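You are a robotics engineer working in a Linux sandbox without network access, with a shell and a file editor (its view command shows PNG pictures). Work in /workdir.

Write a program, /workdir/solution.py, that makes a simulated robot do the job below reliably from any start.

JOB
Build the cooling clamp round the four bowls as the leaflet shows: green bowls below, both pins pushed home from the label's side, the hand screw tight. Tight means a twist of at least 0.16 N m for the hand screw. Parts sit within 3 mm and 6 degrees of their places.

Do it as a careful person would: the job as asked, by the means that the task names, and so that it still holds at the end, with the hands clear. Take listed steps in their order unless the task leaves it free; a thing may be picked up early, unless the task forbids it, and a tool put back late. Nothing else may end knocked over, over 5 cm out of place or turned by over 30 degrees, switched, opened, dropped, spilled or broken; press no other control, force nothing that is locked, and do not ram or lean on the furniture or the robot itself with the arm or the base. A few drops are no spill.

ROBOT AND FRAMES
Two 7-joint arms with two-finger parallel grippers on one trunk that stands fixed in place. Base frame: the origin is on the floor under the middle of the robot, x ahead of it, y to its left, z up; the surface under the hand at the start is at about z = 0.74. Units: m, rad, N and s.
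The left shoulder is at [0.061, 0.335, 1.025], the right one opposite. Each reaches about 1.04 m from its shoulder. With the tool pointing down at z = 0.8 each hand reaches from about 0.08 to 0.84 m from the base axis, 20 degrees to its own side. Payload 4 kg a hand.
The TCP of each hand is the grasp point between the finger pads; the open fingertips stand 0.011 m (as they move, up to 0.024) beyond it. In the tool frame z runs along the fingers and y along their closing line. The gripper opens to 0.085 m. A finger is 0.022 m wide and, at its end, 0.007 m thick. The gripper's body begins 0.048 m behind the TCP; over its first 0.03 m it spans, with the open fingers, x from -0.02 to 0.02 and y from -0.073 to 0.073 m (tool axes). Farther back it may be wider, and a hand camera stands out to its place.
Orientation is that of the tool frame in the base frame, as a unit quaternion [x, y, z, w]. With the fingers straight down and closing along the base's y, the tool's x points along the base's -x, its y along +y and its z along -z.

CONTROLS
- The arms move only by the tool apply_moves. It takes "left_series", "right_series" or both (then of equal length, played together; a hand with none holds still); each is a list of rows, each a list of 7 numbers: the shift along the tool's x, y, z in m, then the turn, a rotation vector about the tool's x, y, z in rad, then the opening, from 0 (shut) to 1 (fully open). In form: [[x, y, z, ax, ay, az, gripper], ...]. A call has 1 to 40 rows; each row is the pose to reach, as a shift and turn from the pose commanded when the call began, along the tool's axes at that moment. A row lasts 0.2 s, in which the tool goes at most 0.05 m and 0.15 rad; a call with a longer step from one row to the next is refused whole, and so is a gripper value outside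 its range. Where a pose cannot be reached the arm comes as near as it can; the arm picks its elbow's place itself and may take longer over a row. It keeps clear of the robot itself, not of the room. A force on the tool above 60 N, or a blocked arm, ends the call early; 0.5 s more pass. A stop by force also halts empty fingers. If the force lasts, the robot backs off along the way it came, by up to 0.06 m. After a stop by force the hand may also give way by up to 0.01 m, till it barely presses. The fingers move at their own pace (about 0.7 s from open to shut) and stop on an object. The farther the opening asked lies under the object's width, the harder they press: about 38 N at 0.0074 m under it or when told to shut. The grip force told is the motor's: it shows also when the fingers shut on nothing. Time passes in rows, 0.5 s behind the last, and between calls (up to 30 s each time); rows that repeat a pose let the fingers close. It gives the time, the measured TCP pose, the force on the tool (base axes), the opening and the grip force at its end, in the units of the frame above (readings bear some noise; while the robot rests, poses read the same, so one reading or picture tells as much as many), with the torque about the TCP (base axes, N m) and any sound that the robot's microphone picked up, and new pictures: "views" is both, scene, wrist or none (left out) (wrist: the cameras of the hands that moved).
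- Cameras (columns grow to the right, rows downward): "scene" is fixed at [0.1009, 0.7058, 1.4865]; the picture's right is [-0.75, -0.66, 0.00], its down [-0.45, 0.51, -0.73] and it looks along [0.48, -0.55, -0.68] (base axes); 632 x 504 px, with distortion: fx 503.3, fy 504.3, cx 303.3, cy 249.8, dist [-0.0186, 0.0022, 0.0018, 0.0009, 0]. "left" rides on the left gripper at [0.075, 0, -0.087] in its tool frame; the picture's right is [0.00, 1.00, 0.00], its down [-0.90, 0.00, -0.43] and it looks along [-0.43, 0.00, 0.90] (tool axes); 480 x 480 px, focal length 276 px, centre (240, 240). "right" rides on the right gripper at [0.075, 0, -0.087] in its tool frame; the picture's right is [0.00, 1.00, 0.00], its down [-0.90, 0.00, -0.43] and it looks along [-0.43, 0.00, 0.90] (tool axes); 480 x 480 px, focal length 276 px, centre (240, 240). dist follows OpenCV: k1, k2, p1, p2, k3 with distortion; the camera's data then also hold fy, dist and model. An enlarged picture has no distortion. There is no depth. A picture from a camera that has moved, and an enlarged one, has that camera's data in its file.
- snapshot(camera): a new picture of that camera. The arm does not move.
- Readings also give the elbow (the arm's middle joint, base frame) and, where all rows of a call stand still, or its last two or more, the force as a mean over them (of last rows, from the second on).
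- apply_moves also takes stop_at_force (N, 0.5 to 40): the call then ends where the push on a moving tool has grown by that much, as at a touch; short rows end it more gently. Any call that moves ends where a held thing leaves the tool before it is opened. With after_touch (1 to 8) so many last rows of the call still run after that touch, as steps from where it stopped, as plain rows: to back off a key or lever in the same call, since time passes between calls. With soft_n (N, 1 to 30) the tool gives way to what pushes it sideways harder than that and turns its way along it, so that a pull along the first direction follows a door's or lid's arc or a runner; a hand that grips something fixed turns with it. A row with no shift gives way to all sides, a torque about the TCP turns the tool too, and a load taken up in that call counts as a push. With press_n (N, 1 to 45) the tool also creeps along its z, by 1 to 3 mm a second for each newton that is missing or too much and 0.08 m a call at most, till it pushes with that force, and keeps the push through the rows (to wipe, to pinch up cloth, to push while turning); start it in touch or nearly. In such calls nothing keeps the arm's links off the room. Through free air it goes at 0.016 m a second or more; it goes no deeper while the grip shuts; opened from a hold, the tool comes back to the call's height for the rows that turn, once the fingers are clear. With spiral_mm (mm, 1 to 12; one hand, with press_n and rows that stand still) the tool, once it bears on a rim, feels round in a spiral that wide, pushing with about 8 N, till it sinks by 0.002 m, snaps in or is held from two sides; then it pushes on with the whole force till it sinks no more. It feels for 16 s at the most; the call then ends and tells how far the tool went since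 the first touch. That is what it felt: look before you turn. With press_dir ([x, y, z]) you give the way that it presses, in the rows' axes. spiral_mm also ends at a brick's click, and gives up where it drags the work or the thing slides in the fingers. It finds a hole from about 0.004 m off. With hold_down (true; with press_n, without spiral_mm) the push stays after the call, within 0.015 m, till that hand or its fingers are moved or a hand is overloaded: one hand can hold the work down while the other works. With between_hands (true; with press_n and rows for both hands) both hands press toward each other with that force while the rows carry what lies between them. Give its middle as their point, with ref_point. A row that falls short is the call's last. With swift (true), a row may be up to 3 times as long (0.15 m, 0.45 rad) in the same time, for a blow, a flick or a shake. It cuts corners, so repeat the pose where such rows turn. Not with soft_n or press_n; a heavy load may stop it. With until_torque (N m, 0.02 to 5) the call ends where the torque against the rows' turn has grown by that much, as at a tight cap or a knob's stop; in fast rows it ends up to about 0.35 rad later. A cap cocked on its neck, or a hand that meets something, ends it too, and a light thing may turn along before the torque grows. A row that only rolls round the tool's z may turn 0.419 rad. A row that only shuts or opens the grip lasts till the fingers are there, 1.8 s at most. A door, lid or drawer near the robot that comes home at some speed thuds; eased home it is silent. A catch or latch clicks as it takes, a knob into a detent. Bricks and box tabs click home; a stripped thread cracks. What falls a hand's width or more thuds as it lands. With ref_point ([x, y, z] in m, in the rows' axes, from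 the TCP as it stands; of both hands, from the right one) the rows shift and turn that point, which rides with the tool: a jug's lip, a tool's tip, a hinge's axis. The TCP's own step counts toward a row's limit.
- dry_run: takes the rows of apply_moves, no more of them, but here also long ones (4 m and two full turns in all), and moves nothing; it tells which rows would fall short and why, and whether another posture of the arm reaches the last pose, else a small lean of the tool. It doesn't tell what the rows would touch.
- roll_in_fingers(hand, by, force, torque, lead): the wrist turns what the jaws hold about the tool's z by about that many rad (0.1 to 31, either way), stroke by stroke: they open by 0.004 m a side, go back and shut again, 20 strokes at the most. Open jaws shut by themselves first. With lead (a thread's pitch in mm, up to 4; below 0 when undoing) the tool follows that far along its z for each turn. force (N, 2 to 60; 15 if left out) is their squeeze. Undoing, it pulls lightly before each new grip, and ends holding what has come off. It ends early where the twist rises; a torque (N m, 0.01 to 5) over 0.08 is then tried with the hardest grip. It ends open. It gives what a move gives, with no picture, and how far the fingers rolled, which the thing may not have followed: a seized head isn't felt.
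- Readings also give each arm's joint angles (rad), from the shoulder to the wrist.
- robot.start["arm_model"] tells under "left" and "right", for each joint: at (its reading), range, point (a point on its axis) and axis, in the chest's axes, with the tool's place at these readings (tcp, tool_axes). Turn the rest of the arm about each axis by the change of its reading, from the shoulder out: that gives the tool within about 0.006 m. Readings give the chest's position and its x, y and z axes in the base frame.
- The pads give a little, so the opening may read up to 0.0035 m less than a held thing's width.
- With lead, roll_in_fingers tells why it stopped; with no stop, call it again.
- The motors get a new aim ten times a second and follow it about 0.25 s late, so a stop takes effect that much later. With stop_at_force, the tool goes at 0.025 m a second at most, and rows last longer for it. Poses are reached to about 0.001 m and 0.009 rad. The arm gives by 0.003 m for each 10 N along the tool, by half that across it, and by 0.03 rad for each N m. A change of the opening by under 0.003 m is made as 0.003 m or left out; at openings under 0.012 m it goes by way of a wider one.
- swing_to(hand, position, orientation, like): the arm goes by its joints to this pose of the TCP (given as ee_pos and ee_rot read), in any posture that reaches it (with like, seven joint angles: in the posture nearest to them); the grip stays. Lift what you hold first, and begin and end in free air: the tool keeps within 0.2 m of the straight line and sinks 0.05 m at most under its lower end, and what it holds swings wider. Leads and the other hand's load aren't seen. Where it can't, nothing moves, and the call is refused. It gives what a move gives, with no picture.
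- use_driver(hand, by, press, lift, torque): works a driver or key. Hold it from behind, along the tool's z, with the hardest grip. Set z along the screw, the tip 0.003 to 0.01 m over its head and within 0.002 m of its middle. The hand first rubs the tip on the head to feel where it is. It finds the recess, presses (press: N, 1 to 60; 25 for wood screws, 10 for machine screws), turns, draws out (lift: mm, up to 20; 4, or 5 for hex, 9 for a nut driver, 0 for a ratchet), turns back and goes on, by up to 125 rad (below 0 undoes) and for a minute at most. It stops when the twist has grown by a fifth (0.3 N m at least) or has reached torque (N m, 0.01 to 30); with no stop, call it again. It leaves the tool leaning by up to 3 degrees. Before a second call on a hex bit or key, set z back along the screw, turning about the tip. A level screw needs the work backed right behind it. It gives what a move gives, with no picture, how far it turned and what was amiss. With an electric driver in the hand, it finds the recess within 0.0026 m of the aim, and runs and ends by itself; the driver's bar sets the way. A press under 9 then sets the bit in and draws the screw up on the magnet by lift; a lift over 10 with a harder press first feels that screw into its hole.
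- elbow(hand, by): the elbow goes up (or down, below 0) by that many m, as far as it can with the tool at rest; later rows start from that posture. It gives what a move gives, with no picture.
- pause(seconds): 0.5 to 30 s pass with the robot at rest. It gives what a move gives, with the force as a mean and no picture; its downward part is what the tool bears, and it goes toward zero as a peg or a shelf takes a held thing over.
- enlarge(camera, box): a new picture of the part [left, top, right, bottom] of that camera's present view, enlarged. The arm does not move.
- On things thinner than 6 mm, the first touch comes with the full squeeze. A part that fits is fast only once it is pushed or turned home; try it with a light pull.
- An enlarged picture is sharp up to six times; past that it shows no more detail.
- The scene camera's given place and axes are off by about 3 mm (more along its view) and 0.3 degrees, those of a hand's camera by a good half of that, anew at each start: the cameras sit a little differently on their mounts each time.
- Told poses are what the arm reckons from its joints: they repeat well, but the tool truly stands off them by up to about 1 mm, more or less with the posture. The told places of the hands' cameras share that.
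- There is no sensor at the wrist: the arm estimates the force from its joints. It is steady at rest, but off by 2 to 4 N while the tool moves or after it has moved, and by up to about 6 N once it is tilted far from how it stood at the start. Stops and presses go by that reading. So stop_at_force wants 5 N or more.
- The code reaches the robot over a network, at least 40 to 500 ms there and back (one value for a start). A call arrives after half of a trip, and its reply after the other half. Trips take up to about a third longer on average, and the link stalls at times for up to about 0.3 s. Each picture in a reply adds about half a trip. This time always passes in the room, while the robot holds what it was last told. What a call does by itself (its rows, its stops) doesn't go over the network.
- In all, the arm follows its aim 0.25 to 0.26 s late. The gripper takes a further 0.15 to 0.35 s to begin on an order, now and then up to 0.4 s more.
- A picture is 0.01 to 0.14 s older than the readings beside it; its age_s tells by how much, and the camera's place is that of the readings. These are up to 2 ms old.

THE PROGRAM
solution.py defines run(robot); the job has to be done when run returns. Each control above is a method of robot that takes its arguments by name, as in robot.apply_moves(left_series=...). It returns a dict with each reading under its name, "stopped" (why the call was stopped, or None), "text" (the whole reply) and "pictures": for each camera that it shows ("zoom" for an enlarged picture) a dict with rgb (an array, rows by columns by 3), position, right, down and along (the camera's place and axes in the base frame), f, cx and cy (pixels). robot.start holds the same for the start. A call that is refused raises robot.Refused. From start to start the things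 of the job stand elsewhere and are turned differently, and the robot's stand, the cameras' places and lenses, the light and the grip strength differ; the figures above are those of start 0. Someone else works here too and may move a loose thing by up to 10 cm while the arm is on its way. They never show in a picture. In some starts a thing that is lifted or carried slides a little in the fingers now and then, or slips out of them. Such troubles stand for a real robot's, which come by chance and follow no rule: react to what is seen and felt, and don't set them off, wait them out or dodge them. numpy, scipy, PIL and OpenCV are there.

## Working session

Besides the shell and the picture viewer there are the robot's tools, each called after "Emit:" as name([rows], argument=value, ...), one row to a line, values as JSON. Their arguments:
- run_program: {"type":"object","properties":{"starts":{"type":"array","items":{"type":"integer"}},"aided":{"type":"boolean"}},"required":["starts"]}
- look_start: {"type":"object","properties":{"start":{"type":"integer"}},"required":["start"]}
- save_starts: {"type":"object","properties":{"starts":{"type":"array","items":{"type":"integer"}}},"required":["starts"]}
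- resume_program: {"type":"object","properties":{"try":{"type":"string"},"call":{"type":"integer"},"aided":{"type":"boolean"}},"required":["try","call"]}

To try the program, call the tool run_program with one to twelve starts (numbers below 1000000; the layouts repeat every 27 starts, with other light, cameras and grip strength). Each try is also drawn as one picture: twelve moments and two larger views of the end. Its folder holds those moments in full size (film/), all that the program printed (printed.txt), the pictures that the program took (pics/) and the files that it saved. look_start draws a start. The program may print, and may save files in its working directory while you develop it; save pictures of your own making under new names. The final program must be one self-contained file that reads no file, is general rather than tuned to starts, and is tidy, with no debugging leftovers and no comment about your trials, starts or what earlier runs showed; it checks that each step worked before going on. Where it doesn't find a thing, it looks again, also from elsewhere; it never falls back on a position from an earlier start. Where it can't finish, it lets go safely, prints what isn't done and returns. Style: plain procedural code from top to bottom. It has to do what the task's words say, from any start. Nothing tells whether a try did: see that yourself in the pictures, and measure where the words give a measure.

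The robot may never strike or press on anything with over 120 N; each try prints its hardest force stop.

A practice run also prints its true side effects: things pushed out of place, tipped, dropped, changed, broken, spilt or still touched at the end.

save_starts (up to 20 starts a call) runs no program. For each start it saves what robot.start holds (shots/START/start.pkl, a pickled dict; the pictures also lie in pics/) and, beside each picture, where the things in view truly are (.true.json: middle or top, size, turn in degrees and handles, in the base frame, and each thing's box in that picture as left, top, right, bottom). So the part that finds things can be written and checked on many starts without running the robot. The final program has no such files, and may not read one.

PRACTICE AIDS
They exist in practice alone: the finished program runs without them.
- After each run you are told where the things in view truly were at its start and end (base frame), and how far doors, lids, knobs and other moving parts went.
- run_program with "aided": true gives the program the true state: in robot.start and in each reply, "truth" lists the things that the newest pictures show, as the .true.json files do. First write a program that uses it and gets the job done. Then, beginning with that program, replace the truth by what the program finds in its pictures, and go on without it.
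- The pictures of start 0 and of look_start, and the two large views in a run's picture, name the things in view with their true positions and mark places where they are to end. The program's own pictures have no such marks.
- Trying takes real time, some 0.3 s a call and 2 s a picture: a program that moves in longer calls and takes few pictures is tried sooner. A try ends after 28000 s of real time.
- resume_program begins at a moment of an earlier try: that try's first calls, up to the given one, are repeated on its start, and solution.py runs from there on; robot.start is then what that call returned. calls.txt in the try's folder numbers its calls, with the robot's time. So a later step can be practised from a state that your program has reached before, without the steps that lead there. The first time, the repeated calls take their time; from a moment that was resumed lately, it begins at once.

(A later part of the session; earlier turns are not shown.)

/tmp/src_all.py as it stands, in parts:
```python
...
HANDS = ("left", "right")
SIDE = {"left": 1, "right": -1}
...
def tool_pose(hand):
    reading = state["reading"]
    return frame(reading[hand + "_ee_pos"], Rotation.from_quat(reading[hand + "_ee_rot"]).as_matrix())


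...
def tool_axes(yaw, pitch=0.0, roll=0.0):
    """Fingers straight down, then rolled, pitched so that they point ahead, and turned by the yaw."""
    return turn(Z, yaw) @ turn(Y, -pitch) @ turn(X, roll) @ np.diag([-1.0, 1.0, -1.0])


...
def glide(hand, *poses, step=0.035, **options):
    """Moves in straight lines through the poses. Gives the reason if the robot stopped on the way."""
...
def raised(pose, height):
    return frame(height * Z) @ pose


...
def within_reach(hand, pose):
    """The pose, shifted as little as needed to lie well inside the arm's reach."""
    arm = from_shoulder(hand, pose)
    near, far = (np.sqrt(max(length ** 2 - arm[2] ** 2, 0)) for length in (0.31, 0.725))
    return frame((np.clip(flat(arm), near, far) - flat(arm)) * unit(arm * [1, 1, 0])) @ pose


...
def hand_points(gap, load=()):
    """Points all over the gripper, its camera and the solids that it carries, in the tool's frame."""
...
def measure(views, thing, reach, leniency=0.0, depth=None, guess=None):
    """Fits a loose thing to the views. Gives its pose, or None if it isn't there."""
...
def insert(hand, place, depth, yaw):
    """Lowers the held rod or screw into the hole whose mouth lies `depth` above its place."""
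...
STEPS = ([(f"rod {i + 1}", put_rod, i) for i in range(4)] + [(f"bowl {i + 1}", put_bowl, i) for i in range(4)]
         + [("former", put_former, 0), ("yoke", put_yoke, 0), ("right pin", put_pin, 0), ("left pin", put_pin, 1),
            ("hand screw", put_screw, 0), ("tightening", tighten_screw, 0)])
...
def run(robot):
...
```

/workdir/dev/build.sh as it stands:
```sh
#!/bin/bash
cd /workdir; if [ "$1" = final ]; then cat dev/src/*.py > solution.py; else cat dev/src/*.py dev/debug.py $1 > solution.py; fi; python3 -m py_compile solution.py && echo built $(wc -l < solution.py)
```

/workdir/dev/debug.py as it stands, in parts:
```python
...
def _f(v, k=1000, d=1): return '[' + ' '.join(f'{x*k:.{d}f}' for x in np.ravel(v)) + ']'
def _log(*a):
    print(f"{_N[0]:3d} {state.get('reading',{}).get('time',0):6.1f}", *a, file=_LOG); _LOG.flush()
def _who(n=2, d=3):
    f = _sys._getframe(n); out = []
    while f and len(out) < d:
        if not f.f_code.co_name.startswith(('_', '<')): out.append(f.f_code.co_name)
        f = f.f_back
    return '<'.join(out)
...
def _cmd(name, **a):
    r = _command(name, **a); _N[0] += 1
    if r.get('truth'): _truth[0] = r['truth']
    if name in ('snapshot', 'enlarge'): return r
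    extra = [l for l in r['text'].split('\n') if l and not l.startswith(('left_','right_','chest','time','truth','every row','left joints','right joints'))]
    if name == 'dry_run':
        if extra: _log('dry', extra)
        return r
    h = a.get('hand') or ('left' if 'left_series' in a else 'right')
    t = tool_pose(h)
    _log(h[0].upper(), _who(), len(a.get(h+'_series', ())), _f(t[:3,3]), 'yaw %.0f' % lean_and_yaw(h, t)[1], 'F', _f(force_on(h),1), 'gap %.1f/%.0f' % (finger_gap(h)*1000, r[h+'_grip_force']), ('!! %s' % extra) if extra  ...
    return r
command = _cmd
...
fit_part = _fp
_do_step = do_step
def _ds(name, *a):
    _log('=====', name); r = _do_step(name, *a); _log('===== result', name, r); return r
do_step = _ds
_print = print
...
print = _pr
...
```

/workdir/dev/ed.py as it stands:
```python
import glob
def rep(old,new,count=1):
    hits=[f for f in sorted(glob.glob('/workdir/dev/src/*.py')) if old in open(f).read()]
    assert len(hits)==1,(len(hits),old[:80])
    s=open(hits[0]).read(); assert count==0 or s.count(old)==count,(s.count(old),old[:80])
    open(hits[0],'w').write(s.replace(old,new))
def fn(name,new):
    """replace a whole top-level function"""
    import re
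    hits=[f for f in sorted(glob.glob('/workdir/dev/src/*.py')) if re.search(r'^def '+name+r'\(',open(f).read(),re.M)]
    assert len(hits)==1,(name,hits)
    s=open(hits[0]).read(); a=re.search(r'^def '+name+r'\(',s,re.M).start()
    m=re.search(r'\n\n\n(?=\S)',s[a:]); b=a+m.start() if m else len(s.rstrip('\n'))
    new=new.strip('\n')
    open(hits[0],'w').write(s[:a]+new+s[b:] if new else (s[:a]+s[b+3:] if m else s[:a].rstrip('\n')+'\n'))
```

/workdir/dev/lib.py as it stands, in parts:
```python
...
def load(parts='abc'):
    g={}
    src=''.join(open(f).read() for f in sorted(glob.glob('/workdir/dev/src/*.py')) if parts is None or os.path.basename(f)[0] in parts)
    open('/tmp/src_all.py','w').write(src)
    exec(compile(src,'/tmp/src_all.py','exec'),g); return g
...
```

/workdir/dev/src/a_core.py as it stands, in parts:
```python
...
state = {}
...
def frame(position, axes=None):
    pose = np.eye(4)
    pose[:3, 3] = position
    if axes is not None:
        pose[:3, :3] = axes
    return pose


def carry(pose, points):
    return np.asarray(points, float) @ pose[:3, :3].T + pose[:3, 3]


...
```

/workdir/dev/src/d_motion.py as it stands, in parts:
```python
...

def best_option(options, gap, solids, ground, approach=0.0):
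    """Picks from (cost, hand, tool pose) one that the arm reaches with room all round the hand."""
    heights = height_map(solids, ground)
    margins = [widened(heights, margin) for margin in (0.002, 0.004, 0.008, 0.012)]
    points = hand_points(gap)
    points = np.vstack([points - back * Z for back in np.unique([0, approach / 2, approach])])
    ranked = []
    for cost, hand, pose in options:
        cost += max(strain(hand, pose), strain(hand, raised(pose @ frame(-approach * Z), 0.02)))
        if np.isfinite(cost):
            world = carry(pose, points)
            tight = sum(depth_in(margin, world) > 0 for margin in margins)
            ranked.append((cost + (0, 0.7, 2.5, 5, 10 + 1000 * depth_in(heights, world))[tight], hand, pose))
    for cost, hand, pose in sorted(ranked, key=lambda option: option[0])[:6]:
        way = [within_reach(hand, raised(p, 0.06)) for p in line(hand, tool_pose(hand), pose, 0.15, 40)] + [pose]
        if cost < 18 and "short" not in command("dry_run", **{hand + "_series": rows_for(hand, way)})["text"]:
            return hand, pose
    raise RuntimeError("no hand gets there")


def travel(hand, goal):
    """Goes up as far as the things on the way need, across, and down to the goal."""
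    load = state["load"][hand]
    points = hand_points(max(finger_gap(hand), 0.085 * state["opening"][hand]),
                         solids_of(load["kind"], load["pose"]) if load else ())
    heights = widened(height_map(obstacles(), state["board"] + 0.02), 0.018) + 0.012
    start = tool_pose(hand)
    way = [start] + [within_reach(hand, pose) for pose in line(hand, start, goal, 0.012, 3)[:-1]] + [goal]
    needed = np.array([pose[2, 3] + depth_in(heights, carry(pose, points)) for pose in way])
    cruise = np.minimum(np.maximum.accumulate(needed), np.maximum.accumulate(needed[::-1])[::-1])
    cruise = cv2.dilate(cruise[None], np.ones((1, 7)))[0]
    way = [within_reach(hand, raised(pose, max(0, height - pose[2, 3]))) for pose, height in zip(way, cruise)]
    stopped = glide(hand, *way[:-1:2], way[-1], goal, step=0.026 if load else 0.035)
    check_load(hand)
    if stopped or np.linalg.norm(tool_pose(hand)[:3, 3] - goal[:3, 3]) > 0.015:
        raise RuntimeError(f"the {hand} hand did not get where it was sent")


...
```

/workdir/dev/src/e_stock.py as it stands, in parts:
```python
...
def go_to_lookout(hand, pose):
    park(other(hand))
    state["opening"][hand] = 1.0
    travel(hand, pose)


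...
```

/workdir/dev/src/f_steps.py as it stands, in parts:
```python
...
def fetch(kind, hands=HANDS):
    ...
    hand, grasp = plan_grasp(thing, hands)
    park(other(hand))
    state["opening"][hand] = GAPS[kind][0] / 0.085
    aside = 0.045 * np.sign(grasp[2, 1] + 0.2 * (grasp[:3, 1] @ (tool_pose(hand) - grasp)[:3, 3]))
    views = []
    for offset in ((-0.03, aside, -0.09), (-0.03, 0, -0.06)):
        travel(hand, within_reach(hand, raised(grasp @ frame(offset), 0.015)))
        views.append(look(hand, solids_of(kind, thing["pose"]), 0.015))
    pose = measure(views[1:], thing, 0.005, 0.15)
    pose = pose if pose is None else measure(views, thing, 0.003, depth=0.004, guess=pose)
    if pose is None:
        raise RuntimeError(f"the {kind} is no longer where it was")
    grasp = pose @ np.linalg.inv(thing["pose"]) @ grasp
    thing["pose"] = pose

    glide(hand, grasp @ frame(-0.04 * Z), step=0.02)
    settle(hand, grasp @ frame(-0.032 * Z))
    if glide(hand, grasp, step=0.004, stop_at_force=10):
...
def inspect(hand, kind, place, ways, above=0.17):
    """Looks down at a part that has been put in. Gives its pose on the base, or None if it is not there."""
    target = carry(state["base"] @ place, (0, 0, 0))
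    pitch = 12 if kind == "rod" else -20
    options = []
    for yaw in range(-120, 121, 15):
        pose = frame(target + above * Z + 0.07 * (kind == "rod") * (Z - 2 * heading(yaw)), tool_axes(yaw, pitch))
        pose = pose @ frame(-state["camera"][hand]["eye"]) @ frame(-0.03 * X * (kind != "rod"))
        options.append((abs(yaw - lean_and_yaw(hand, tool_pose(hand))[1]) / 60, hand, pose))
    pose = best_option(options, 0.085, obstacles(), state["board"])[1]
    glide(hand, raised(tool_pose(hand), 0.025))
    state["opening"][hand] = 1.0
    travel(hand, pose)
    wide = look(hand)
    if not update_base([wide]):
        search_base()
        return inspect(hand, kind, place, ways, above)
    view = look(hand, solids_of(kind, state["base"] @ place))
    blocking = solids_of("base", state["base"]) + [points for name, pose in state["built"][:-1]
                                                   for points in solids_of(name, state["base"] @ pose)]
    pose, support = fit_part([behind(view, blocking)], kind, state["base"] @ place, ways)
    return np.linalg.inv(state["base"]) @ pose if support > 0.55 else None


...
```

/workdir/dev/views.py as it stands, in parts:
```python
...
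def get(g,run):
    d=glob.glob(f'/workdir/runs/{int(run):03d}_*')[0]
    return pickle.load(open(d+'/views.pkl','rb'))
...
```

```bash
cd /workdir; cat > dev/lg.sh <<'E'
#!/bin/bash
# lg.sh run[.start] from to [width]: compact log between call numbers
r=${1%%.*}; s=${1#*.}; [ "$s" = "$1" ] && s='*'
d=$(ls -d /workdir/runs/$(printf %03d $r)_start$s | head -1); awk -v a=${2:-0} -v b=${3:-9999} '$1+0>=a && $1+0<=b || !/^ *[0-9]+ /' $d/log.txt | sed -E 's/^ *([0-9]+) +[0-9.]+ +/\1 /; s/glide<//; s/<(do_step|run|start_up|put_[a-z]+)//g; s/fit_base<//; s/ tilt 0.0//; s/ 0.0deg//; s/\.0\b//g' | cut -c1-${4:-190}
E
sed -i "s|d=glob.glob(f'/workdir/runs/{int(run):03d}_\*')\[0\]|run=str(run); d=glob.glob(f\"/workdir/runs/{int(run.split('.')[0]):03d}_start{(run.split('.')+['*'])[1]}\")[0]|" dev/views.py; grep END runs/017*/log.txt; dev/lg.sh 17.2 84 104 | grep -v "^[0-9]* [RL] "; dev/lg.sh 17.1 195 226 260
```

```text
runs/017_start1/log.txt:226  375.7 END real 540 cpu 12 views 78
runs/017_start2/log.txt:122  185.0 END real 253 cpu 10 views 55
88 fit base update_base<inspect v [37] sup 0.99 moved [0.4 0.4 -0.6] 0.2deg err [0.3 0.7 -0] truth [545 80 815] y-90 t0
89 fit rod inspect v [38] sup 1.00 moved [-0.2 -0.4 -0.3] 0.4deg tilt 0.4 err [0.4 -0.4 0.2] truth [596 132 799] y-60 t0
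89 ===== result rod 2 True
89 ===== rod 3
92 fit rod measure<confirm<search<fetch v [40] sup 0.93 moved [-0.2 -0.5 0.2] err [-0.8 0.2 0.9] truth [735 -205 789] y-90 t0
97 fit rod measure<fetch v [42] sup 0.70 moved [0.7 0.1 -0.9] err [-0.1 0.3 -0.1] truth [735 -205 789] y-90 t0
97 fit rod measure<fetch v [41, 42] sup 0.68 moved [0.3 -0 -0.7] err [0.2 0.3 -0.8] truth [735 -205 789] y-90 t0
97 PRINT rod 3: the rod is no longer where it was
100 fit rod measure<confirm<search<fetch v [44] sup 0.93 moved [-0.1 0.3 0.1] err [-0.9 0.5 1] truth [735 -205 789] y-90 t0
196 L travel<fetch 12 [650.3 553.3 894.8] yaw 90 F [1.3 -2.2 0.1] gap 25.2/0 
198 L travel<fetch 6 [643.2 553.3 841.3] yaw 90 F [0.3 -1.1 1.2] gap 25.2/0 
199 fit green bowl measure<fetch v [74] sup 0.86 moved [-0.9 1.9 -0.2] 0.5deg tilt 1.3 err [0.2 0.3 1] truth [751 526 769] y-129 t0
199 fit green bowl measure<fetch v [73, 74] sup 0.86 moved [0.2 -0.4 -0.1] 0.1deg tilt 1.3 err [0.3 -0.1 1] truth [751 526 769] y-129 t0
200 L fetch 4 [658.2 525.3 811.6] yaw 90 F [2.1 -0.1 1.4] gap 25.2/0 
201 L settle<fetch 2 [663.6 525.5 806.7] yaw 90 F [-0.1 -0.4 2.1] gap 25.2/0 
202 L fetch 10 [687.7 526.5 785.7] yaw 90 F [-0.8 -1.3 1.9] gap 25.2/0 
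203 L set_gap<fetch 4 [687.8 526.4 786.5] yaw 90 F [2 -0.2 2.8] gap 8.1/29 
204 L fetch 7 [687.6 526 826] yaw 90 F [0.5 -1.5 -0.2] gap 8.1/30 
206 L travel<hover 25 [495.7 99.7 925.8] yaw 100 F [1.6 0.7 1.5] gap 8.1/30 
207 L travel<hover 5 [483 68.4 883.2] yaw 100 F [1.4 -1.3 1] gap 8.1/30 
209 fit green bowl measure_load<hover v [76] sup 0.94 moved [-0.7 -1.1 -0.8] 1.6deg tilt 1.7 err [1.2 0.4 -1.3] truth [544 77 866] y-122 t1
209 fit green bowl measure_load<hover v [76] sup 0.98 moved [-1.1 -1.6 -0.3] 1.3deg tilt 1.4 err [0.6 -0.1 -0.9] truth [544 77 866] y-122 t1
209 fit green bowl measure_load<hover v [76] sup 0.96 moved [-1.3 -1.7 -0.2] 1.2deg tilt 1.3 err [0.4 -0.2 -0.7] truth [544 77 866] y-122 t1
209 fit base update_base<hover v [75] sup 0.92 moved [-0.7 -0.1 -0.2] 0.2deg err [-0.4 -1.5 0.8] truth [545 80 815] y-90 t0
210 L settle 4 [483.2 69.6 856.4] yaw 101 F [2.1 -0.9 3.8] gap 8.1/30 
211 fit green bowl measure_load v [77] sup 0.92 moved [0 -0.5 0.2] 0.2deg tilt 0.1 err [1.8 0.2 -1.7] truth [543 78 838] y-122 t2
211 fit green bowl measure_load v [77] sup 0.90 moved [-0.4 -0.8 0.6] 0.3deg tilt 0.1 err [1.3 -0 -1.3] truth [543 78 838] y-122 t2
211 fit green bowl measure_load v [77] sup 0.90 moved [-0.5 -1 0.7] 0.2deg tilt 0.2 err [1.2 -0.2 -1.2] truth [543 78 838] y-122 t2
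212 L settle 2 [482.7 70.4 854.7] yaw 101 F [1.6 -1.7 3.4] gap 8.1/30 
213 L settle 2 [483.2 69.7 854.6] yaw 101 F [1.1 -1 2.4] gap 8.1/30 
214 L lower 17 [482.9 70 824.3] yaw 100 F [1.3 -0.9 2.3] gap 8.1/30 
215 L set_gap<let_go 4 [483 69.9 824.6] yaw 100 F [1.2 -0.8 2.5] gap 22.4/0 
216 L let_go 6 [448.5 64.8 844.2] yaw 100 F [1.5 0 1.2] gap 22.4/0 
217 dry ['left hand would fall short: row 2, 3 (row 2: joint 7 at its end (1 is at the shoulder); short by 0.045 m and 0.332 rad; another posture of the arm reaches the last pose)']
218 dry ['left hand would fall short: row 2, 3, 4, 5 (row 2: joint 7 at its end (1 is at the shoulder); short by 0.033 m and 0.332 rad; another posture of the arm reaches the last pose)']
219 dry ['left hand would fall short: row 2, 3 (row 2: joint 7 at its end (1 is at the shoulder); short by 0.004 m and 0.035 rad; another posture of the arm reaches the last pose)']
220 dry ['left hand would fall short: row 2, 3, 4 (row 2: joint 7 at its end (1 is at the shoulder); short by 0.025 m and 0.192 rad; another posture of the arm reaches the last pose)']
221 dry ['left hand would fall short: row 2, 3, 4, 5, 6 (row 2: joint 7 at its end (1 is at the shoulder); short by 0.026 m and 0.332 rad; another posture of the arm reaches the last pose)']
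222 dry ['left hand would fall short: row 2, 3, 4, 5 (row 2: joint 7 at its end (1 is at the shoulder); short by 0.039 m and 0.436 rad; another posture of the arm reaches the last pose)']
222 PRINT bowl 2: no hand gets there
223 L travel<park 22 [473.9 206.1 911.1] yaw 81 F [0.6 -2.2 0.9] gap 22.4/0 !! ['left hand out of reach, approached as far as the arm can: row 8 (row 8: joint 7 at its end (1 is at the shoulder); short by 0.009 m and 0.017 rad)']
223 PRINT bowl 2: the left hand did not get where it was sent
224 L travel<park 15 [474.4 209 912.3] yaw 80 F [2.8 -0.3 0.6] gap 22.4/0 !! ['left hand out of reach, approached as far as the arm can: row 2 (row 2: joint 7 at its end (1 is at the shoulder); short by 0.02 m and 0.052 rad)']
224 PRINT bowl 2: the left hand did not get where it was sent
225 L travel<park 15 [474.3 209.9 912.8] yaw 80 F [1.6 -0.3 1.7] gap 22.4/0 !! ['left hand out of reach, approached as far as the arm can: row 2 (row 2: joint 7 at its end (1 is at the shoulder); short by 0.022 m and 0.07 rad)']
225 PRINT bowl 2: the left hand did not get where it was sent
225 ===== result bowl 2 False
225 PRINT not done: bowl 2
226 L travel<park 15 [474.2 211.9 912.9] yaw 80 F [1.7 -1.2 1.8] gap 22.4/0 !! ['left hand out of reach, approached as far as the arm can: row 2 (row 2: joint 7 at its end (1 is at the shoulder); short by 0.022 m and 0.07 rad)']
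226 Traceback (most recent call last):
  File "solution.py", line 1347, in run
    try: _run(robot)
         ~~~~^^^^^^^
  File "solution.py", line 1282, in run
    park(hand)
    ~~~~^^^^^^
  File "solution.py", line 681, in park
    travel(hand, frame((0.52, middle + 0.38 * SIDE[hand], state["board"] + 0.28), tool_axes(45 * SIDE[hand])))
    ~~~~~~^^^^^^^^^^^^^^^^^^^^^^^^^^^^^^^^^^^^^^^^^^^^^^^^^^^^^^^^^^^^^^^^^^^^^^^^^^^^^^^^^^^^^^^^^^^^^^^^^^^^
  File "solution.py", line 674, in travel
    raise RuntimeError(f"the {hand} hand did not get where it was sent")
RuntimeError: the left hand did not get where it was sent

226 END real 540 cpu 12 views 78
```

```bash
cd /workdir; python3 - <<'E'
import pickle,numpy as np
np.set_printoptions(precision=3,suppress=True,linewidth=160)
st=pickle.load(open('shots/1/start.pkl','rb'))
for h in ('left','right'):
    m=st['arm_model'][h]
    for k in m: print(h,k,np.array(m[k]).round(3).tolist())
print([k for k in st])
E
head -c 600 runs/017_start1/calls.txt; dev/lg.sh 17.1 165 196 200 | grep -v fit
```

```text
left at [-0.172, 0.202, -0.644, 1.525, 0.121, 1.453, 2.663]
left range [[-3.054, 3.054], [-2.199, 2.199], [-3.054, 3.054], [0.035, 2.531], [-3.054, 3.054], [-2.042, 2.042], [-3.054, 3.054]]
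left point [[0.06, 0.33, -0.128], [0.059, 0.335, 0.0], [0.1, 0.349, 0.206], [0.138, 0.35, 0.413], [0.32, 0.25, 0.39], [0.413, 0.201, 0.377], [0.413, 0.201, 0.21]]
left axis [[0.0, 0.0, -1.0], [-0.171, 0.985, 0.0], [0.198, 0.034, 0.98], [0.442, 0.889, -0.12], [0.883, -0.455, -0.116], [0.458, 0.889, -0.0], [0.001, -0.001, -1.0]]
1 5.8 s apply_moves
2 10.4 s apply_moves
3 10.7 s snapshot
4 11.6 s enlarge
5 12.1 s enlarge
6 12.6 s enlarge
7 13.1 s enlarge
8 13.9 s enlarge
9 15.5 s enlarge
10 16.0 s enlarge
11 16.7 s enlarge
12 21.5 s apply_moves
13 21.8 s snapshot
14 22.4 s enlarge
15 23.0 s enlarge
16 24.7 s enlarge
17 29.3 s apply_moves
18 29.6 s snapshot
19 30.2 s enlarge
20 33.1 s apply_moves
21 33.4 s snapshot
22 33.9 s enlarge
23 34.4 s dry_run
24 40.5 s apply_moves
25 40.8 s enlarge
26 42.9 s apply_moves
27 43.2 s enlarge
28 45.0 s apply_moves
29 46.2 s apply_moves
30 47.4 s apply_moves
31 50.2 s apply_moves
32 5166 L travel<fetch 22 [513.2 397.1 892.9] yaw 30 F [0.8 -0.3 0.9] gap 25.2/0 
168 L travel<fetch 6 [509.5 403.9 838.8] yaw 30 F [1.7 -0.2 2] gap 25.2/0 
170 L fetch 4 [491.2 377.3 812.7] yaw 30 F [1.9 0.5 2.3] gap 25.2/0 
171 L settle<fetch 2 [494 371.9 806.7] yaw 30 F [0.5 0.6 1.5] gap 25.2/0 
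172 L fetch 9 [506 351.1 785.7] yaw 30 F [1 0 2.2] gap 25.2/0 
173 L set_gap<fetch 4 [506.5 351 786.5] yaw 30 F [1.5 1.2 4.6] gap 9.1/30 
174 L fetch 7 [506 351.6 825.8] yaw 29 F [2.1 -0.5 -1.2] gap 9.1/30 
176 L travel<hover 25 [484.9 67.9 893.2] yaw 100 F [0.7 0 1.3] gap 9.1/30 
177 L travel<hover 2 [484.3 68.7 881.6] yaw 100 F [1.7 -1.9 1] gap 9.1/30 
180 L settle 4 [483.1 68 854.1] yaw 100 F [1.3 -2.2 2.3] gap 9.1/30 
182 L settle 2 [483.4 66.7 852.2] yaw 100 F [0.5 -1.6 2.5] gap 9.1/30 
183 L settle 2 [483.8 68.2 852.3] yaw 100 F [1.4 -1.6 1.8] gap 9.1/29 
184 L lower 27 [483.1 68 801.5] yaw 100 F [0.4 -0.9 1.7] gap 9.1/30 
185 L set_gap<let_go 4 [483.2 68 801.6] yaw 100 F [0.3 -0.9 1.7] gap 22.9/0 
186 L let_go 6 [448.6 62 821.8] yaw 100 F [1.9 -0.5 1.1] gap 22.9/0 
188 L inspect 2 [448.4 62 846.9] yaw 100 F [1.2 -0.5 -1] gap 22.9/0 
189 L travel<inspect 14 [543.9 147.3 847.3] yaw 90 F [0.7 0.6 0.8] gap 85.3/0 
191 ===== result bowl 1 True
191 ===== bowl 2
192 L travel<go_to_lookout 22 [595.9 549 1050.7] yaw 90 F [1.3 -1 0.3] gap 85.3/0 
196 L travel<fetch 12 [650.3 553.3 894.8] yaw 90 F [1.3 -2.2 0.1] gap 25.2/0 
  File "solution.py", line 1347, in run
    try: _run(robot)
         ~~~~^^^^^^^
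  File "solution.py", line 1282, in run
    park(hand)
    ~~~~^^^^^^
  File "solution.py", line 681, in park
    travel(hand, frame((0.52, middle + 0.38 * SIDE[hand], state["board"] + 0.28), tool_axes(45 * SIDE[hand])))
    ~~~~~~^^^^^^^^^^^^^^^^^^^^^^^^^^^^^^^^^^^^^^^^^^^^^^^^^^^^^^^^^^^^^^^^^^^^^^^^^^^^^^^^^^^^^^^^^^^^^^^^^^^^
  File "solution.py", line 674, in travel
    raise RuntimeError(f"the {hand} hand did not get where it was sent")
RuntimeError: the left hand did not get where it was sent
Traceback (most recent call last):
  File "<stdin>", line 6, in <module>
numpy._core._exceptions._UFuncOutputCastingError: Cannot cast ufunc 'multiply' output from dtype('float64') to dtype('bool') with casting rule 'same_kind'
```

```bash
cd /workdir; python3 - <<'E'
s=open('dev/debug.py').read()
s=s.replace("""('!! %s' % extra) if extra else '')""","""('J' + _f(r[h+'_joint angles'],1,1)) if 'travel' in _who() or name != 'apply_moves' else '', ('!! %s' % extra) if extra else '')""")
open('dev/debug.py','w').write(s)
E
cat > /tmp/x.py <<'E'
def run(robot):
    start=robot.start
    chest = frame(start["chest position"], np.transpose(start["chest axes"]))
    state.update(robot=robot, reading=dict(start), camera={}, base=None, things=[], built=[], holders=[], load=dict.fromkeys(HANDS), opening=dict.fromkeys(HANDS, 0.3), board=0.752, shoulder={hand: carry(chest, start["arm_model"][hand]["point"][1]) for hand in HANDS})
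    def go(h,p,yaw,pitch=0,roll=0):
        s=glide(h,frame(p,tool_axes(yaw,pitch,roll))); r=state['reading']
        _print(h[0],p,yaw,roll,np.round(r[h+'_joint angles'],2).tolist(),np.round(r[h+'_elbow'],2).tolist(),(s or '')[:60])
    go('right',(.52,-.35,1.03),-45)
    for y0 in (0.08,-0.02,0.18):
        go('left',(.596,.549,1.05),90)
        go('left',(.688,.526,.93),90,0,-48)
        go('left',(.484,y0+.2,.93),100,0,-48)
        go('left',(.484,y0-.01,.93),100,0,-48)
        if y0==.08:
            go('left',(.484,y0-.01,.83),100,0,-48)
            go('left',(.448,y0-.015,.845),100,0,-48)
        go('left',(.448,y0-.015,.93),100,0,-48)
        go('left',(.544,y0+.07,.95),90,-20,0)
E
dev/build.sh /tmp/x.py
```

```text
built 1369
```

Emit:
run_program(starts=[1], aided=true)

```text
start 1: the program ran to its end; ended at 46 s after 21 calls; force stops 0; side effects: none; picture: runs/018_start1/film.png
truly, at the start (base frame, m): guide rod middle [0.735, -0.095, 0.789], turned -90.0 degrees; guide rod middle [0.735, -0.15, 0.789], turned -90.0 degrees; guide rod middle [0.735, -0.205, 0.789], turned -90.0 degrees; guide rod middle [0.735, -0.26, 0.789], turned -90.0 degrees; green foil bowl middle [0.751, 0.526, 0.769], turned -129.0 degrees; green foil bowl middle [0.538, 0.297, 0.769], turned -90.0 degrees; gold foil bowl middle [0.702, 0.297, 0.769], turned -90.0 degrees; gold foil bowl middle [0.447, 0.507, 0.767], turned 31.0 degrees; wooden former middle [0.625, -0.17, 0.78], turned -90.0 degrees; yoke bar middle [0.71, 0.08, 0.759], turned -90.0 degrees; locking pin middle [0.519, -0.105, 0.767], turned -90.0 degrees; locking pin middle [0.519, -0.17, 0.767], turned -90.0 degrees; hand screw middle [0.505, -0.25, 0.777], turned 90.0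 degrees; clamp base middle [0.545, 0.08, 0.815], turned -90.0 degrees; clamp parts board middle [0.62, 0.08, 0.759], turned -90.0 degrees
truly, at the end (base frame, m): guide rod middle [0.735, -0.095, 0.789], turned -90.0 degrees; guide rod middle [0.735, -0.15, 0.789], turned -90.0 degrees; guide rod middle [0.735, -0.205, 0.789], turned -90.0 degrees; guide rod middle [0.735, -0.26, 0.789], turned -90.0 degrees; green foil bowl middle [0.751, 0.526, 0.769], turned -129.0 degrees; green foil bowl middle [0.538, 0.297, 0.769], turned -90.0 degrees; gold foil bowl middle [0.702, 0.297, 0.769], turned -90.0 degrees; gold foil bowl middle [0.447, 0.507, 0.767], turned 31.0 degrees; wooden former middle [0.625, -0.17, 0.78], turned -90.0 degrees; yoke bar middle [0.71, 0.08, 0.759], turned -90.0 degrees; locking pin middle [0.519, -0.105, 0.767], turned -90.0 degrees; locking pin middle [0.519, -0.17, 0.767], turned -90.0 degrees; hand screw middle [0.505, -0.25, 0.777], turned 90.0 degrees; clamp base middle [0.545, 0.08, 0.815], turned -90.0 degrees; clamp parts board middle [0.62, 0.08, 0.759], turned -90.0 degrees; cooling clamp leaflet middle [0.89, 0.08, 0.873], turned -90.0 degrees
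r (0.52, -0.35, 1.03) -45 0 [-0.7, 0.63, -1.17, 1.41, 0.58, 1.47, 1.9] [0.24, -0.49, 1.37] 
l (0.596, 0.549, 1.05) 90 0 [-0.45, 0.69, -0.15, 0.86, 0.1, 1.6, 1.9] [0.3, 0.45, 1.35] 
l (0.688, 0.526, 0.93) 90 -48 [-0.87, 0.7, -0.63, 1.81, -0.15, -0.04, 2.24] [0.23, 0.54, 1.35] 
l (0.484, 0.28, 0.93) 100 -48 [-0.06, 0.32, -0.59, 2.52, -1.04, -0.74, 2.12] [0.19, 0.34, 1.42] 
l (0.484, 0.07, 0.93) 100 -48 [0.49, 0.57, -0.68, 2.08, -1.61, -1.11, 2.33] [0.26, 0.23, 1.38] 
l (0.484, 0.07, 0.83) 100 -48 [0.57, 0.83, -0.59, 2.14, -1.36, -1.16, 2.02] [0.32, 0.17, 1.31] 
l (0.448, 0.065, 0.845) 100 -48 [0.65, 0.78, -0.62, 2.19, -1.45, -1.2, 1.98] [0.3, 0.16, 1.32] 
l (0.448, 0.065, 0.93) 100 -48 [0.56, 0.56, -0.71, 2.13, -1.65, -1.16, 2.26] [0.25, 0.22, 1.38] 
l (0.544, 0.15000000000000002, 0.95) 90 0 [-0.32, 1.29, -1.94, 1.87, -1.63, -1.67, 3.06] [0.44, 0.47, 1.15] 
l (0.596, 0.549, 1.05) 90 0 [-0.23, 1.47, -2.15, 1.87, -1.51, -1.95, 3.06] [0.46, 0.44, 1.07] 
l (0.688, 0.526, 0.93) 90 -48 [-0.26, 1.45, -2.13, 1.88, -1.52, -1.93, 3.06] [0.46, 0.45, 1.08] 
l (0.484, 0.18000000000000002, 0.93) 100 -48 [-0.14, 1.0, -1.53, 2.34, -1.37, -1.75, 2.36] [0.41, 0.39, 1.26] 
l (0.484, -0.03, 0.93) 100 -48 [0.42, 1.03, -1.26, 1.79, -1.42, -1.73, 2.44] [0.39, 0.19, 1.25] 
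l (0.448, -0.035, 0.93) 100 -48 [0.5, 0.97, -1.21, 1.83, -1.5, -1.72, 2.35] [0.37, 0.17, 1.27] 
l (0.544, 0.05, 0.95) 90 0 [-0.08, 1.36, -1.97, 1.66, -1.56, -1.75, 3.06] [0.47, 0.38, 1.12] 
l (0.596, 0.549, 1.05) 90 0 [-0.07, 1.42, -2.06, 1.67, -1.51, -1.85, 3.06] [0.47, 0.37, 1.09] 
l (0.688, 0.526, 0.93) 90 -48 [-0.08, 1.43, -2.07, 1.68, -1.5, -1.86, 3.06] [0.47, 0.38, 1.09] 
l (0.484, 0.38, 0.93) 100 -48 [-1.0, 0.76, -1.49, 2.53, -1.09, -1.08, 2.65] [0.2, 0.58, 1.33] 
l (0.484, 0.16999999999999998, 0.93) 100 -48 [-0.07, 0.77, -1.28, 2.32, -1.4, -1.43, 2.31] [0.35, 0.36, 1.33] 
l (0.448, 0.16499999999999998, 0.93) 100 -48 [0.01, 0.73, -1.3, 2.37, -1.48, -1.47, 2.21] [0.34, 0.34, 1.34] 
l (0.544, 0.25, 0.95) 90 0 [-0.5, 1.34, -2.05, 2.05, -1.6, -1.78, 3.06] [0.41, 0.54, 1.13]
```

```bash
cd /workdir; python3 dev/views.py 17.2 40 41 42 k=0.9 cols=3
```

```text
(no output)
```

View /tmp/a.png

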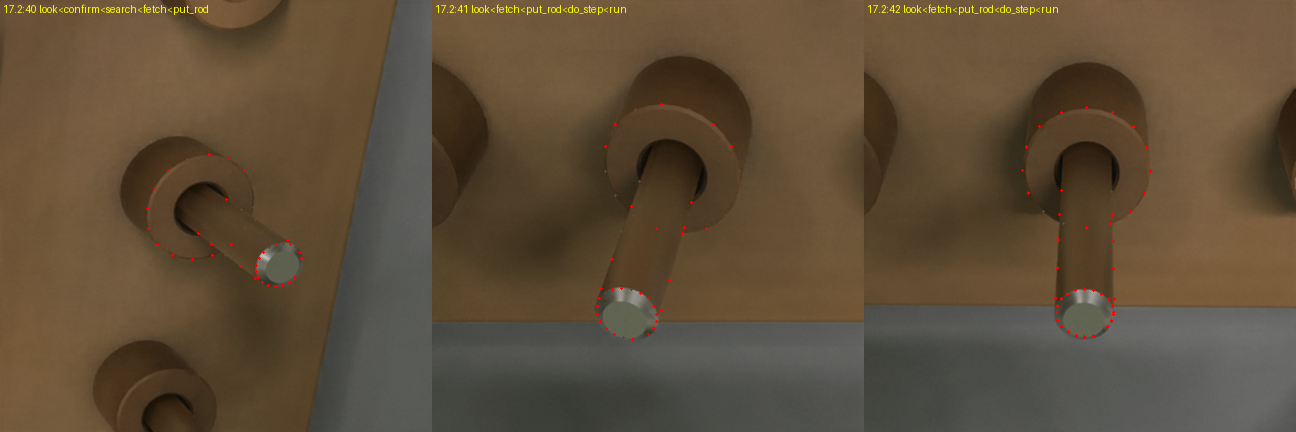

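```bash
cd /workdir; cat > /tmp/e.py <<'E'
import sys; sys.path.insert(0,'/workdir/dev')
from ed import *
rep('''pose = measure(views[1:], thing, 0.005, 0.15)''','''pose = measure(views[1:], thing, 0.005, 0.2)''')
rep('''measure(views, thing, 0.003, depth=0.004, guess=pose)''','''measure(views, thing, 0.003, 0.17, depth=0.004, guess=pose)''')
rep('''def best_option(options''','''def wrist_bent_back(hand):
    return state["reading"][hand + "_joint angles"][5] < 0.25


def untangle(hand):
    """Goes up into free air and swings the arm back into its usual posture."""
    here, height = tool_pose(hand), state["board"] + 0.27
    glide(hand, within_reach(hand, raised(here, max(0.01, height - here[2, 3]))))
    goal = within_reach(hand, frame((0.48, here[1, 3], height + 0.03), tool_axes(60 * SIDE[hand])))
    command("swing_to", hand=hand, position=list(goal[:3, 3]), like=state["robot"].start[hand + "_joint angles"],
            orientation=list(Rotation.from_matrix(goal[:3, :3]).as_quat()))


def best_option(options''')
rep('''state["robot"].start[hand + "_joint angles"]''','''state["posture"][hand]''')
rep('''                 shoulder={hand''','''                 posture={hand: start[hand + "_joint angles"] for hand in HANDS},
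                 shoulder={hand''')
rep('''    load = state["load"][hand]
    points = hand_points(max(''','''    load = state["load"][hand]
    if wrist_bent_back(hand) and goal[2, 2] < -0.85:
        untangle(hand)
    points = hand_points(max(''')
rep('''    pitch = 12 if kind == "rod" else -20
''','''    pitch = 12 if kind == "rod" else -20
    glide(hand, raised(tool_pose(hand), 0.025))
    if wrist_bent_back(hand):
        untangle(hand)
''')
rep('''    glide(hand, raised(tool_pose(hand), 0.025))
    state["opening"][hand] = 1.0
''','''    state["opening"][hand] = 1.0
''')
s=open('/workdir/dev/debug.py').read()
s=s.replace('''    _log('=====', name); r = _do_step(name, *a)''','''    _CK[_N[0]] = (name, _snap()); _pk.dump(_CK, open('ck.pkl', 'wb'))
    _log('=====', name); r = _do_step(name, *a)''')
s=s.replace('''_do_step = do_step''','''_CK = {}
def _snap(): return _pk.loads(_pk.dumps({k: ([{a: (b.__name__ if callable(b) else b) for a, b in t.items()} for t in x] if k == 'things' else {a: b for a, b in x.items() if a not in ('pictures', 'truth')} if k == 'reading' else x) for k, x in state.items() if k != 'robot'}))
_do_step = do_step''')
open('/workdir/dev/debug.py','w').write(s)
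E
python3 /tmp/e.py; cat > dev/resume.py <<'E'
"""python3 dev/resume.py RUN.START 'step name' [extra.py] : builds a solution that goes on from that step"""
import sys,glob,pickle,base64,subprocess
r,s=sys.argv[1].split('.'); d=glob.glob(f'/workdir/runs/{int(r):03d}_start{s}')[0]
CK=pickle.load(open(d+'/ck.pkl','rb')); call,(name,st)=[(c,x) for c,x in CK.items() if x[0]==sys.argv[2]][0]
open('/tmp/res.py','w').write(f'''
import base64 as _b64
def start_up(robot):
    state.update(_pk.loads(_b64.b64decode({base64.b64encode(pickle.dumps(st))!r}))); state['robot']=robot; state['reading'].update(robot.start); _N[0]={call}
    for t in state['things']: t['outline']=globals()[t['outline']]
    STEPS[:]=STEPS[[s[0] for s in STEPS].index({name!r}):]
'''+(open(sys.argv[3]).read() if len(sys.argv)>3 else ''))
subprocess.run(['/workdir/dev/build.sh','/tmp/res.py']); print('resume',d.split('/')[-1],'call',call)
E
dev/build.sh
```

```text
built 1372
```

Emit:
run_program(starts=[1,2,3,4], aided=true)

```text
start 1: the program ran to its end; ended at 1050 s after 483 calls; force stops 0; side effects: none; picture: runs/019_start1/film.png
truly, at the start (base frame, m): guide rod middle [0.735, -0.095, 0.789], turned -90.0 degrees; guide rod middle [0.735, -0.15, 0.789], turned -90.0 degrees; guide rod middle [0.735, -0.205, 0.789], turned -90.0 degrees; guide rod middle [0.735, -0.26, 0.789], turned -90.0 degrees; green foil bowl middle [0.751, 0.526, 0.769], turned -129.0 degrees; green foil bowl middle [0.538, 0.297, 0.769], turned -90.0 degrees; gold foil bowl middle [0.702, 0.297, 0.769], turned -90.0 degrees; gold foil bowl middle [0.447, 0.507, 0.767], turned 31.0 degrees; wooden former middle [0.625, -0.17, 0.78], turned -90.0 degrees; yoke bar middle [0.71, 0.08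, 0.759], turned -90.0 degrees; locking pin middle [0.519, -0.105, 0.767], turned -90.0 degrees; locking pin middle [0.519, -0.17, 0.767], turned -90.0 degrees; hand screw middle [0.505, -0.25, 0.777], turned 90.0 degrees; clamp base middle [0.545, 0.08, 0.815], turned -90.0 degrees; clamp parts board middle [0.62, 0.08, 0.759], turned -90.0 degrees
truly, at the end (base frame, m): guide rod middle [0.608, 0.03, 0.799], turned -80.0 degrees; guide rod middle [0.608, 0.134, 0.799], turned -99.0 degrees; guide rod middle [0.505, 0.134, 0.799], turned -90.0 degrees; guide rod middle [0.505, 0.031, 0.799], turned -90.0 degrees; green foil bowl middle [0.554, 0.083, 0.783], turned -115.0 degrees; green foil bowl middle [0.554, 0.083, 0.779], turned -20.0 degrees; gold foil bowl middle [0.555, 0.082, 0.787], turned -55.0 degrees; gold foil bowl middle [0.555, 0.082, 0.792], turned 85.0 degrees; wooden former middle [0.558, 0.083, 0.807], turned -88.0 degrees; yoke bar middle [0.557, 0.082, 0.851], turned -90.0 degrees; locking pin middle [0.556, -0.02, 0.862], turned -90.0 degrees; locking pin middle [0.557, 0.184, 0.862], turned -90.0 degrees; hand screw middle [0.557, 0.082, 0.857], turned 123.0 degrees

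start 2: the program ran to its end; ended at 971 s after 487 calls; force stops 0; side effects: none; picture: runs/019_start2/film.png
truly, at the start (base frame, m): guide rod middle [0.735, -0.095, 0.789], turned -90.0 degrees; guide rod middle [0.735, -0.15, 0.789], turned -90.0 degrees; guide rod middle [0.735, -0.205, 0.789], turned -90.0 degrees; guide rod middle [0.735, -0.26, 0.789], turned -90.0 degrees; green foil bowl middle [0.779, 0.5, 0.769], turned -121.0 degrees; green foil bowl middle [0.538, 0.297, 0.769], turned -90.0 degrees; gold foil bowl middle [0.702, 0.297, 0.769], turned -90.0 degrees; gold foil bowl middle [0.513, 0.48, 0.769], turned 173.0 degrees; wooden former middle [0.625, -0.17, 0.78], turned -90.0 degrees; yoke bar middle [0.71, 0.08, 0.759], turned -90.0 degrees; locking pin middle [0.519, -0.105, 0.767], turned -90.0 degrees; locking pin middle [0.519, -0.17, 0.767], turned -90.0 degrees; hand screw middle [0.505, -0.25, 0.777], turned 90.0 degrees; clamp base middle [0.545, 0.08, 0.815], turned -90.0 degrees; clamp parts board middle [0.62, 0.08, 0.759], turned -90.0 degrees
truly, at the end (base frame, m): guide rod middle [0.608, 0.03, 0.799], turned -80.0 degrees; guide rod middle [0.608, 0.132, 0.799], turned -60.0 degrees; guide rod middle [0.505, 0.133, 0.799], turned -150.0 degrees; guide rod middle [0.505, 0.03, 0.799], turned -91.0 degrees; green foil bowl middle [0.556, 0.081, 0.784], turned -107.0 degrees; green foil bowl middle [0.556, 0.081, 0.779], turned -39.0 degrees; gold foil bowl middle [0.556, 0.081, 0.788], turned -50.0 degrees; gold foil bowl middle [0.556, 0.081, 0.792], turned -138.0 degrees; wooden former middle [0.557, 0.082, 0.807], turned -88.0 degrees; yoke bar middle [0.557, 0.081, 0.851], turned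 -90.0 degrees; locking pin middle [0.557, -0.021, 0.862], turned -90.0 degrees; locking pin middle [0.557, 0.183, 0.862], turned -90.0 degrees; hand screw middle [0.557, 0.081, 0.857], turned 123.0 degrees
rod 4: the rod is not in the fingers
yoke: the yoke is not in the fingers

start 3: the program ran to its end; ended at 719 s after 420 calls; force stops 0; side effects: none; picture: runs/019_start3/film.png
truly, at the start (base frame, m): guide rod middle [0.735, 0.005, 0.789], turned -90.0 degrees; guide rod middle [0.735, -0.05, 0.789], turned -90.0 degrees; guide rod middle [0.735, -0.105, 0.789], turned -90.0 degrees; guide rod middle [0.735, -0.16, 0.789], turned -90.0 degrees; green foil bowl middle [0.783, 0.595, 0.769], turned -38.0 degrees; green foil bowl middle [0.538, 0.397, 0.769], turned -90.0 degrees; gold foil bowl middle [0.702, 0.397, 0.769], turned -90.0 degrees; gold foil bowl middle [0.538, 0.559, 0.769], turned -90.0 degrees; wooden former middle [0.625, -0.07, 0.78], turned -90.0 degrees; yoke bar middle [0.71, 0.18, 0.759], turned -90.0 degrees; locking pin middle [0.519, -0.005, 0.767], turned -90.0 degrees; locking pin middle [0.519, -0.07, 0.767], turned -90.0 degrees; hand screw middle [0.505, -0.15, 0.777], turned 90.0 degrees; clamp base middle [0.545, 0.18, 0.815], turned -90.0 degrees; clamp parts board middle [0.62, 0.18, 0.759], turned -90.0 degrees
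truly, at the end (base frame, m): guide rod middle [0.601, 0.13, 0.799], turned -118.0 degrees; guide rod middle [0.599, 0.233, 0.799], turned -58.0 degrees; guide rod middle [0.496, 0.23, 0.799], turned -89.0 degrees; guide rod middle [0.499, 0.127, 0.799], turned -88.0 degrees; green foil bowl middle [0.547, 0.181, 0.783], turned -11.0 degrees; green foil bowl middle [0.547, 0.181, 0.779], turned -35.0 degrees; gold foil bowl middle [0.547, 0.181, 0.787], turned -65.0 degrees; gold foil bowl middle [0.547, 0.181, 0.792], turned -64.0 degrees; wooden former middle [0.549, 0.18, 0.807], turned -92.0 degrees; yoke bar middle [0.549, 0.18, 0.851], turned -88.0 degrees; locking pin middle [0.504, 0.035, 0.757], turned -79.0 degrees; locking pin middle [0.552, 0.079, 0.862], turned -90.0 degrees; hand screw middle [0.505, -0.15, 0.777], turned 90.0 degrees
right pin: the pin is not in the fingers
right pin: no hand gets there
left pin: no hand gets there
left pin: no hand gets there
left pin: no hand gets there
left pin: no hand gets there
not done: left pin

start 4: the program ran to its end; ended at 901 s after 461 calls; force stops 0; side effects: none; picture: runs/019_start4/film.png
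truly, at the start (base frame, m): guide rod middle [0.735, -0.045, 0.789], turned -90.0 degrees; guide rod middle [0.735, -0.1, 0.789], turned -90.0 degrees; guide rod middle [0.735, -0.155, 0.789], turned -90.0 degrees; guide rod middle [0.735, -0.21, 0.789], turned -90.0 degrees; green foil bowl middle [0.777, 0.557, 0.769], turned 39.0 degrees; green foil bowl middle [0.538, 0.347, 0.769], turned -90.0 degrees; gold foil bowl middle [0.702, 0.347, 0.769], turned -90.0 degrees; gold foil bowl middle [0.559, 0.598, 0.765], turned 73.0 degrees; wooden former middle [0.625, -0.12, 0.78], turned -90.0 degrees; yoke bar middle [0.71, 0.13, 0.759], turned -90.0 degrees; locking pin middle [0.519, -0.055, 0.767], turned -90.0 degrees; locking pin middle [0.519, -0.12, 0.767], turned -90.0 degrees; hand screw middle [0.505, -0.2, 0.777], turned 90.0 degrees; clamp base middle [0.545, 0.13, 0.815], turned -90.0 degrees; clamp parts board middle [0.62, 0.13, 0.759], turned -90.0 degrees
truly, at the end (base frame, m): guide rod middle [0.607, 0.08, 0.799], turned -90.0 degrees; guide rod middle [0.607, 0.183, 0.799], turned -60.0 degrees; guide rod middle [0.504, 0.182, 0.799], turned -77.0 degrees; guide rod middle [0.505, 0.079, 0.799], turned -29.0 degrees; green foil bowl middle [0.554, 0.131, 0.783], turned 56.0 degrees; green foil bowl middle [0.554, 0.131, 0.779], turned -36.0 degrees; gold foil bowl middle [0.554, 0.131, 0.787], turned -65.0 degrees; gold foil bowl middle [0.555, 0.131, 0.791], turned 86.0 degrees; wooden former middle [0.557, 0.132, 0.806], turned -89.0 degrees; yoke bar middle [0.556, 0.131, 0.851], turned -89.0 degrees; locking pin middle [0.556, 0.029, 0.862], turned -91.0 degrees; locking pin middle [0.555, 0.233, 0.862], turned -89.0 degrees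; hand screw middle [0.556, 0.131, 0.857], turned 123.0 degrees
```

```bash
cd /workdir; grep END runs/019*/log.txt
```

```text
runs/019_start1/log.txt:483 1050.2 END real 1852 cpu 16 views 147
runs/019_start2/log.txt:487  970.5 END real 1770 cpu 17 views 149
runs/019_start3/log.txt:420  719.2 END real 1168 cpu 15 views 138
runs/019_start4/log.txt:461  901.0 END real 1573 cpu 15 views 139
```

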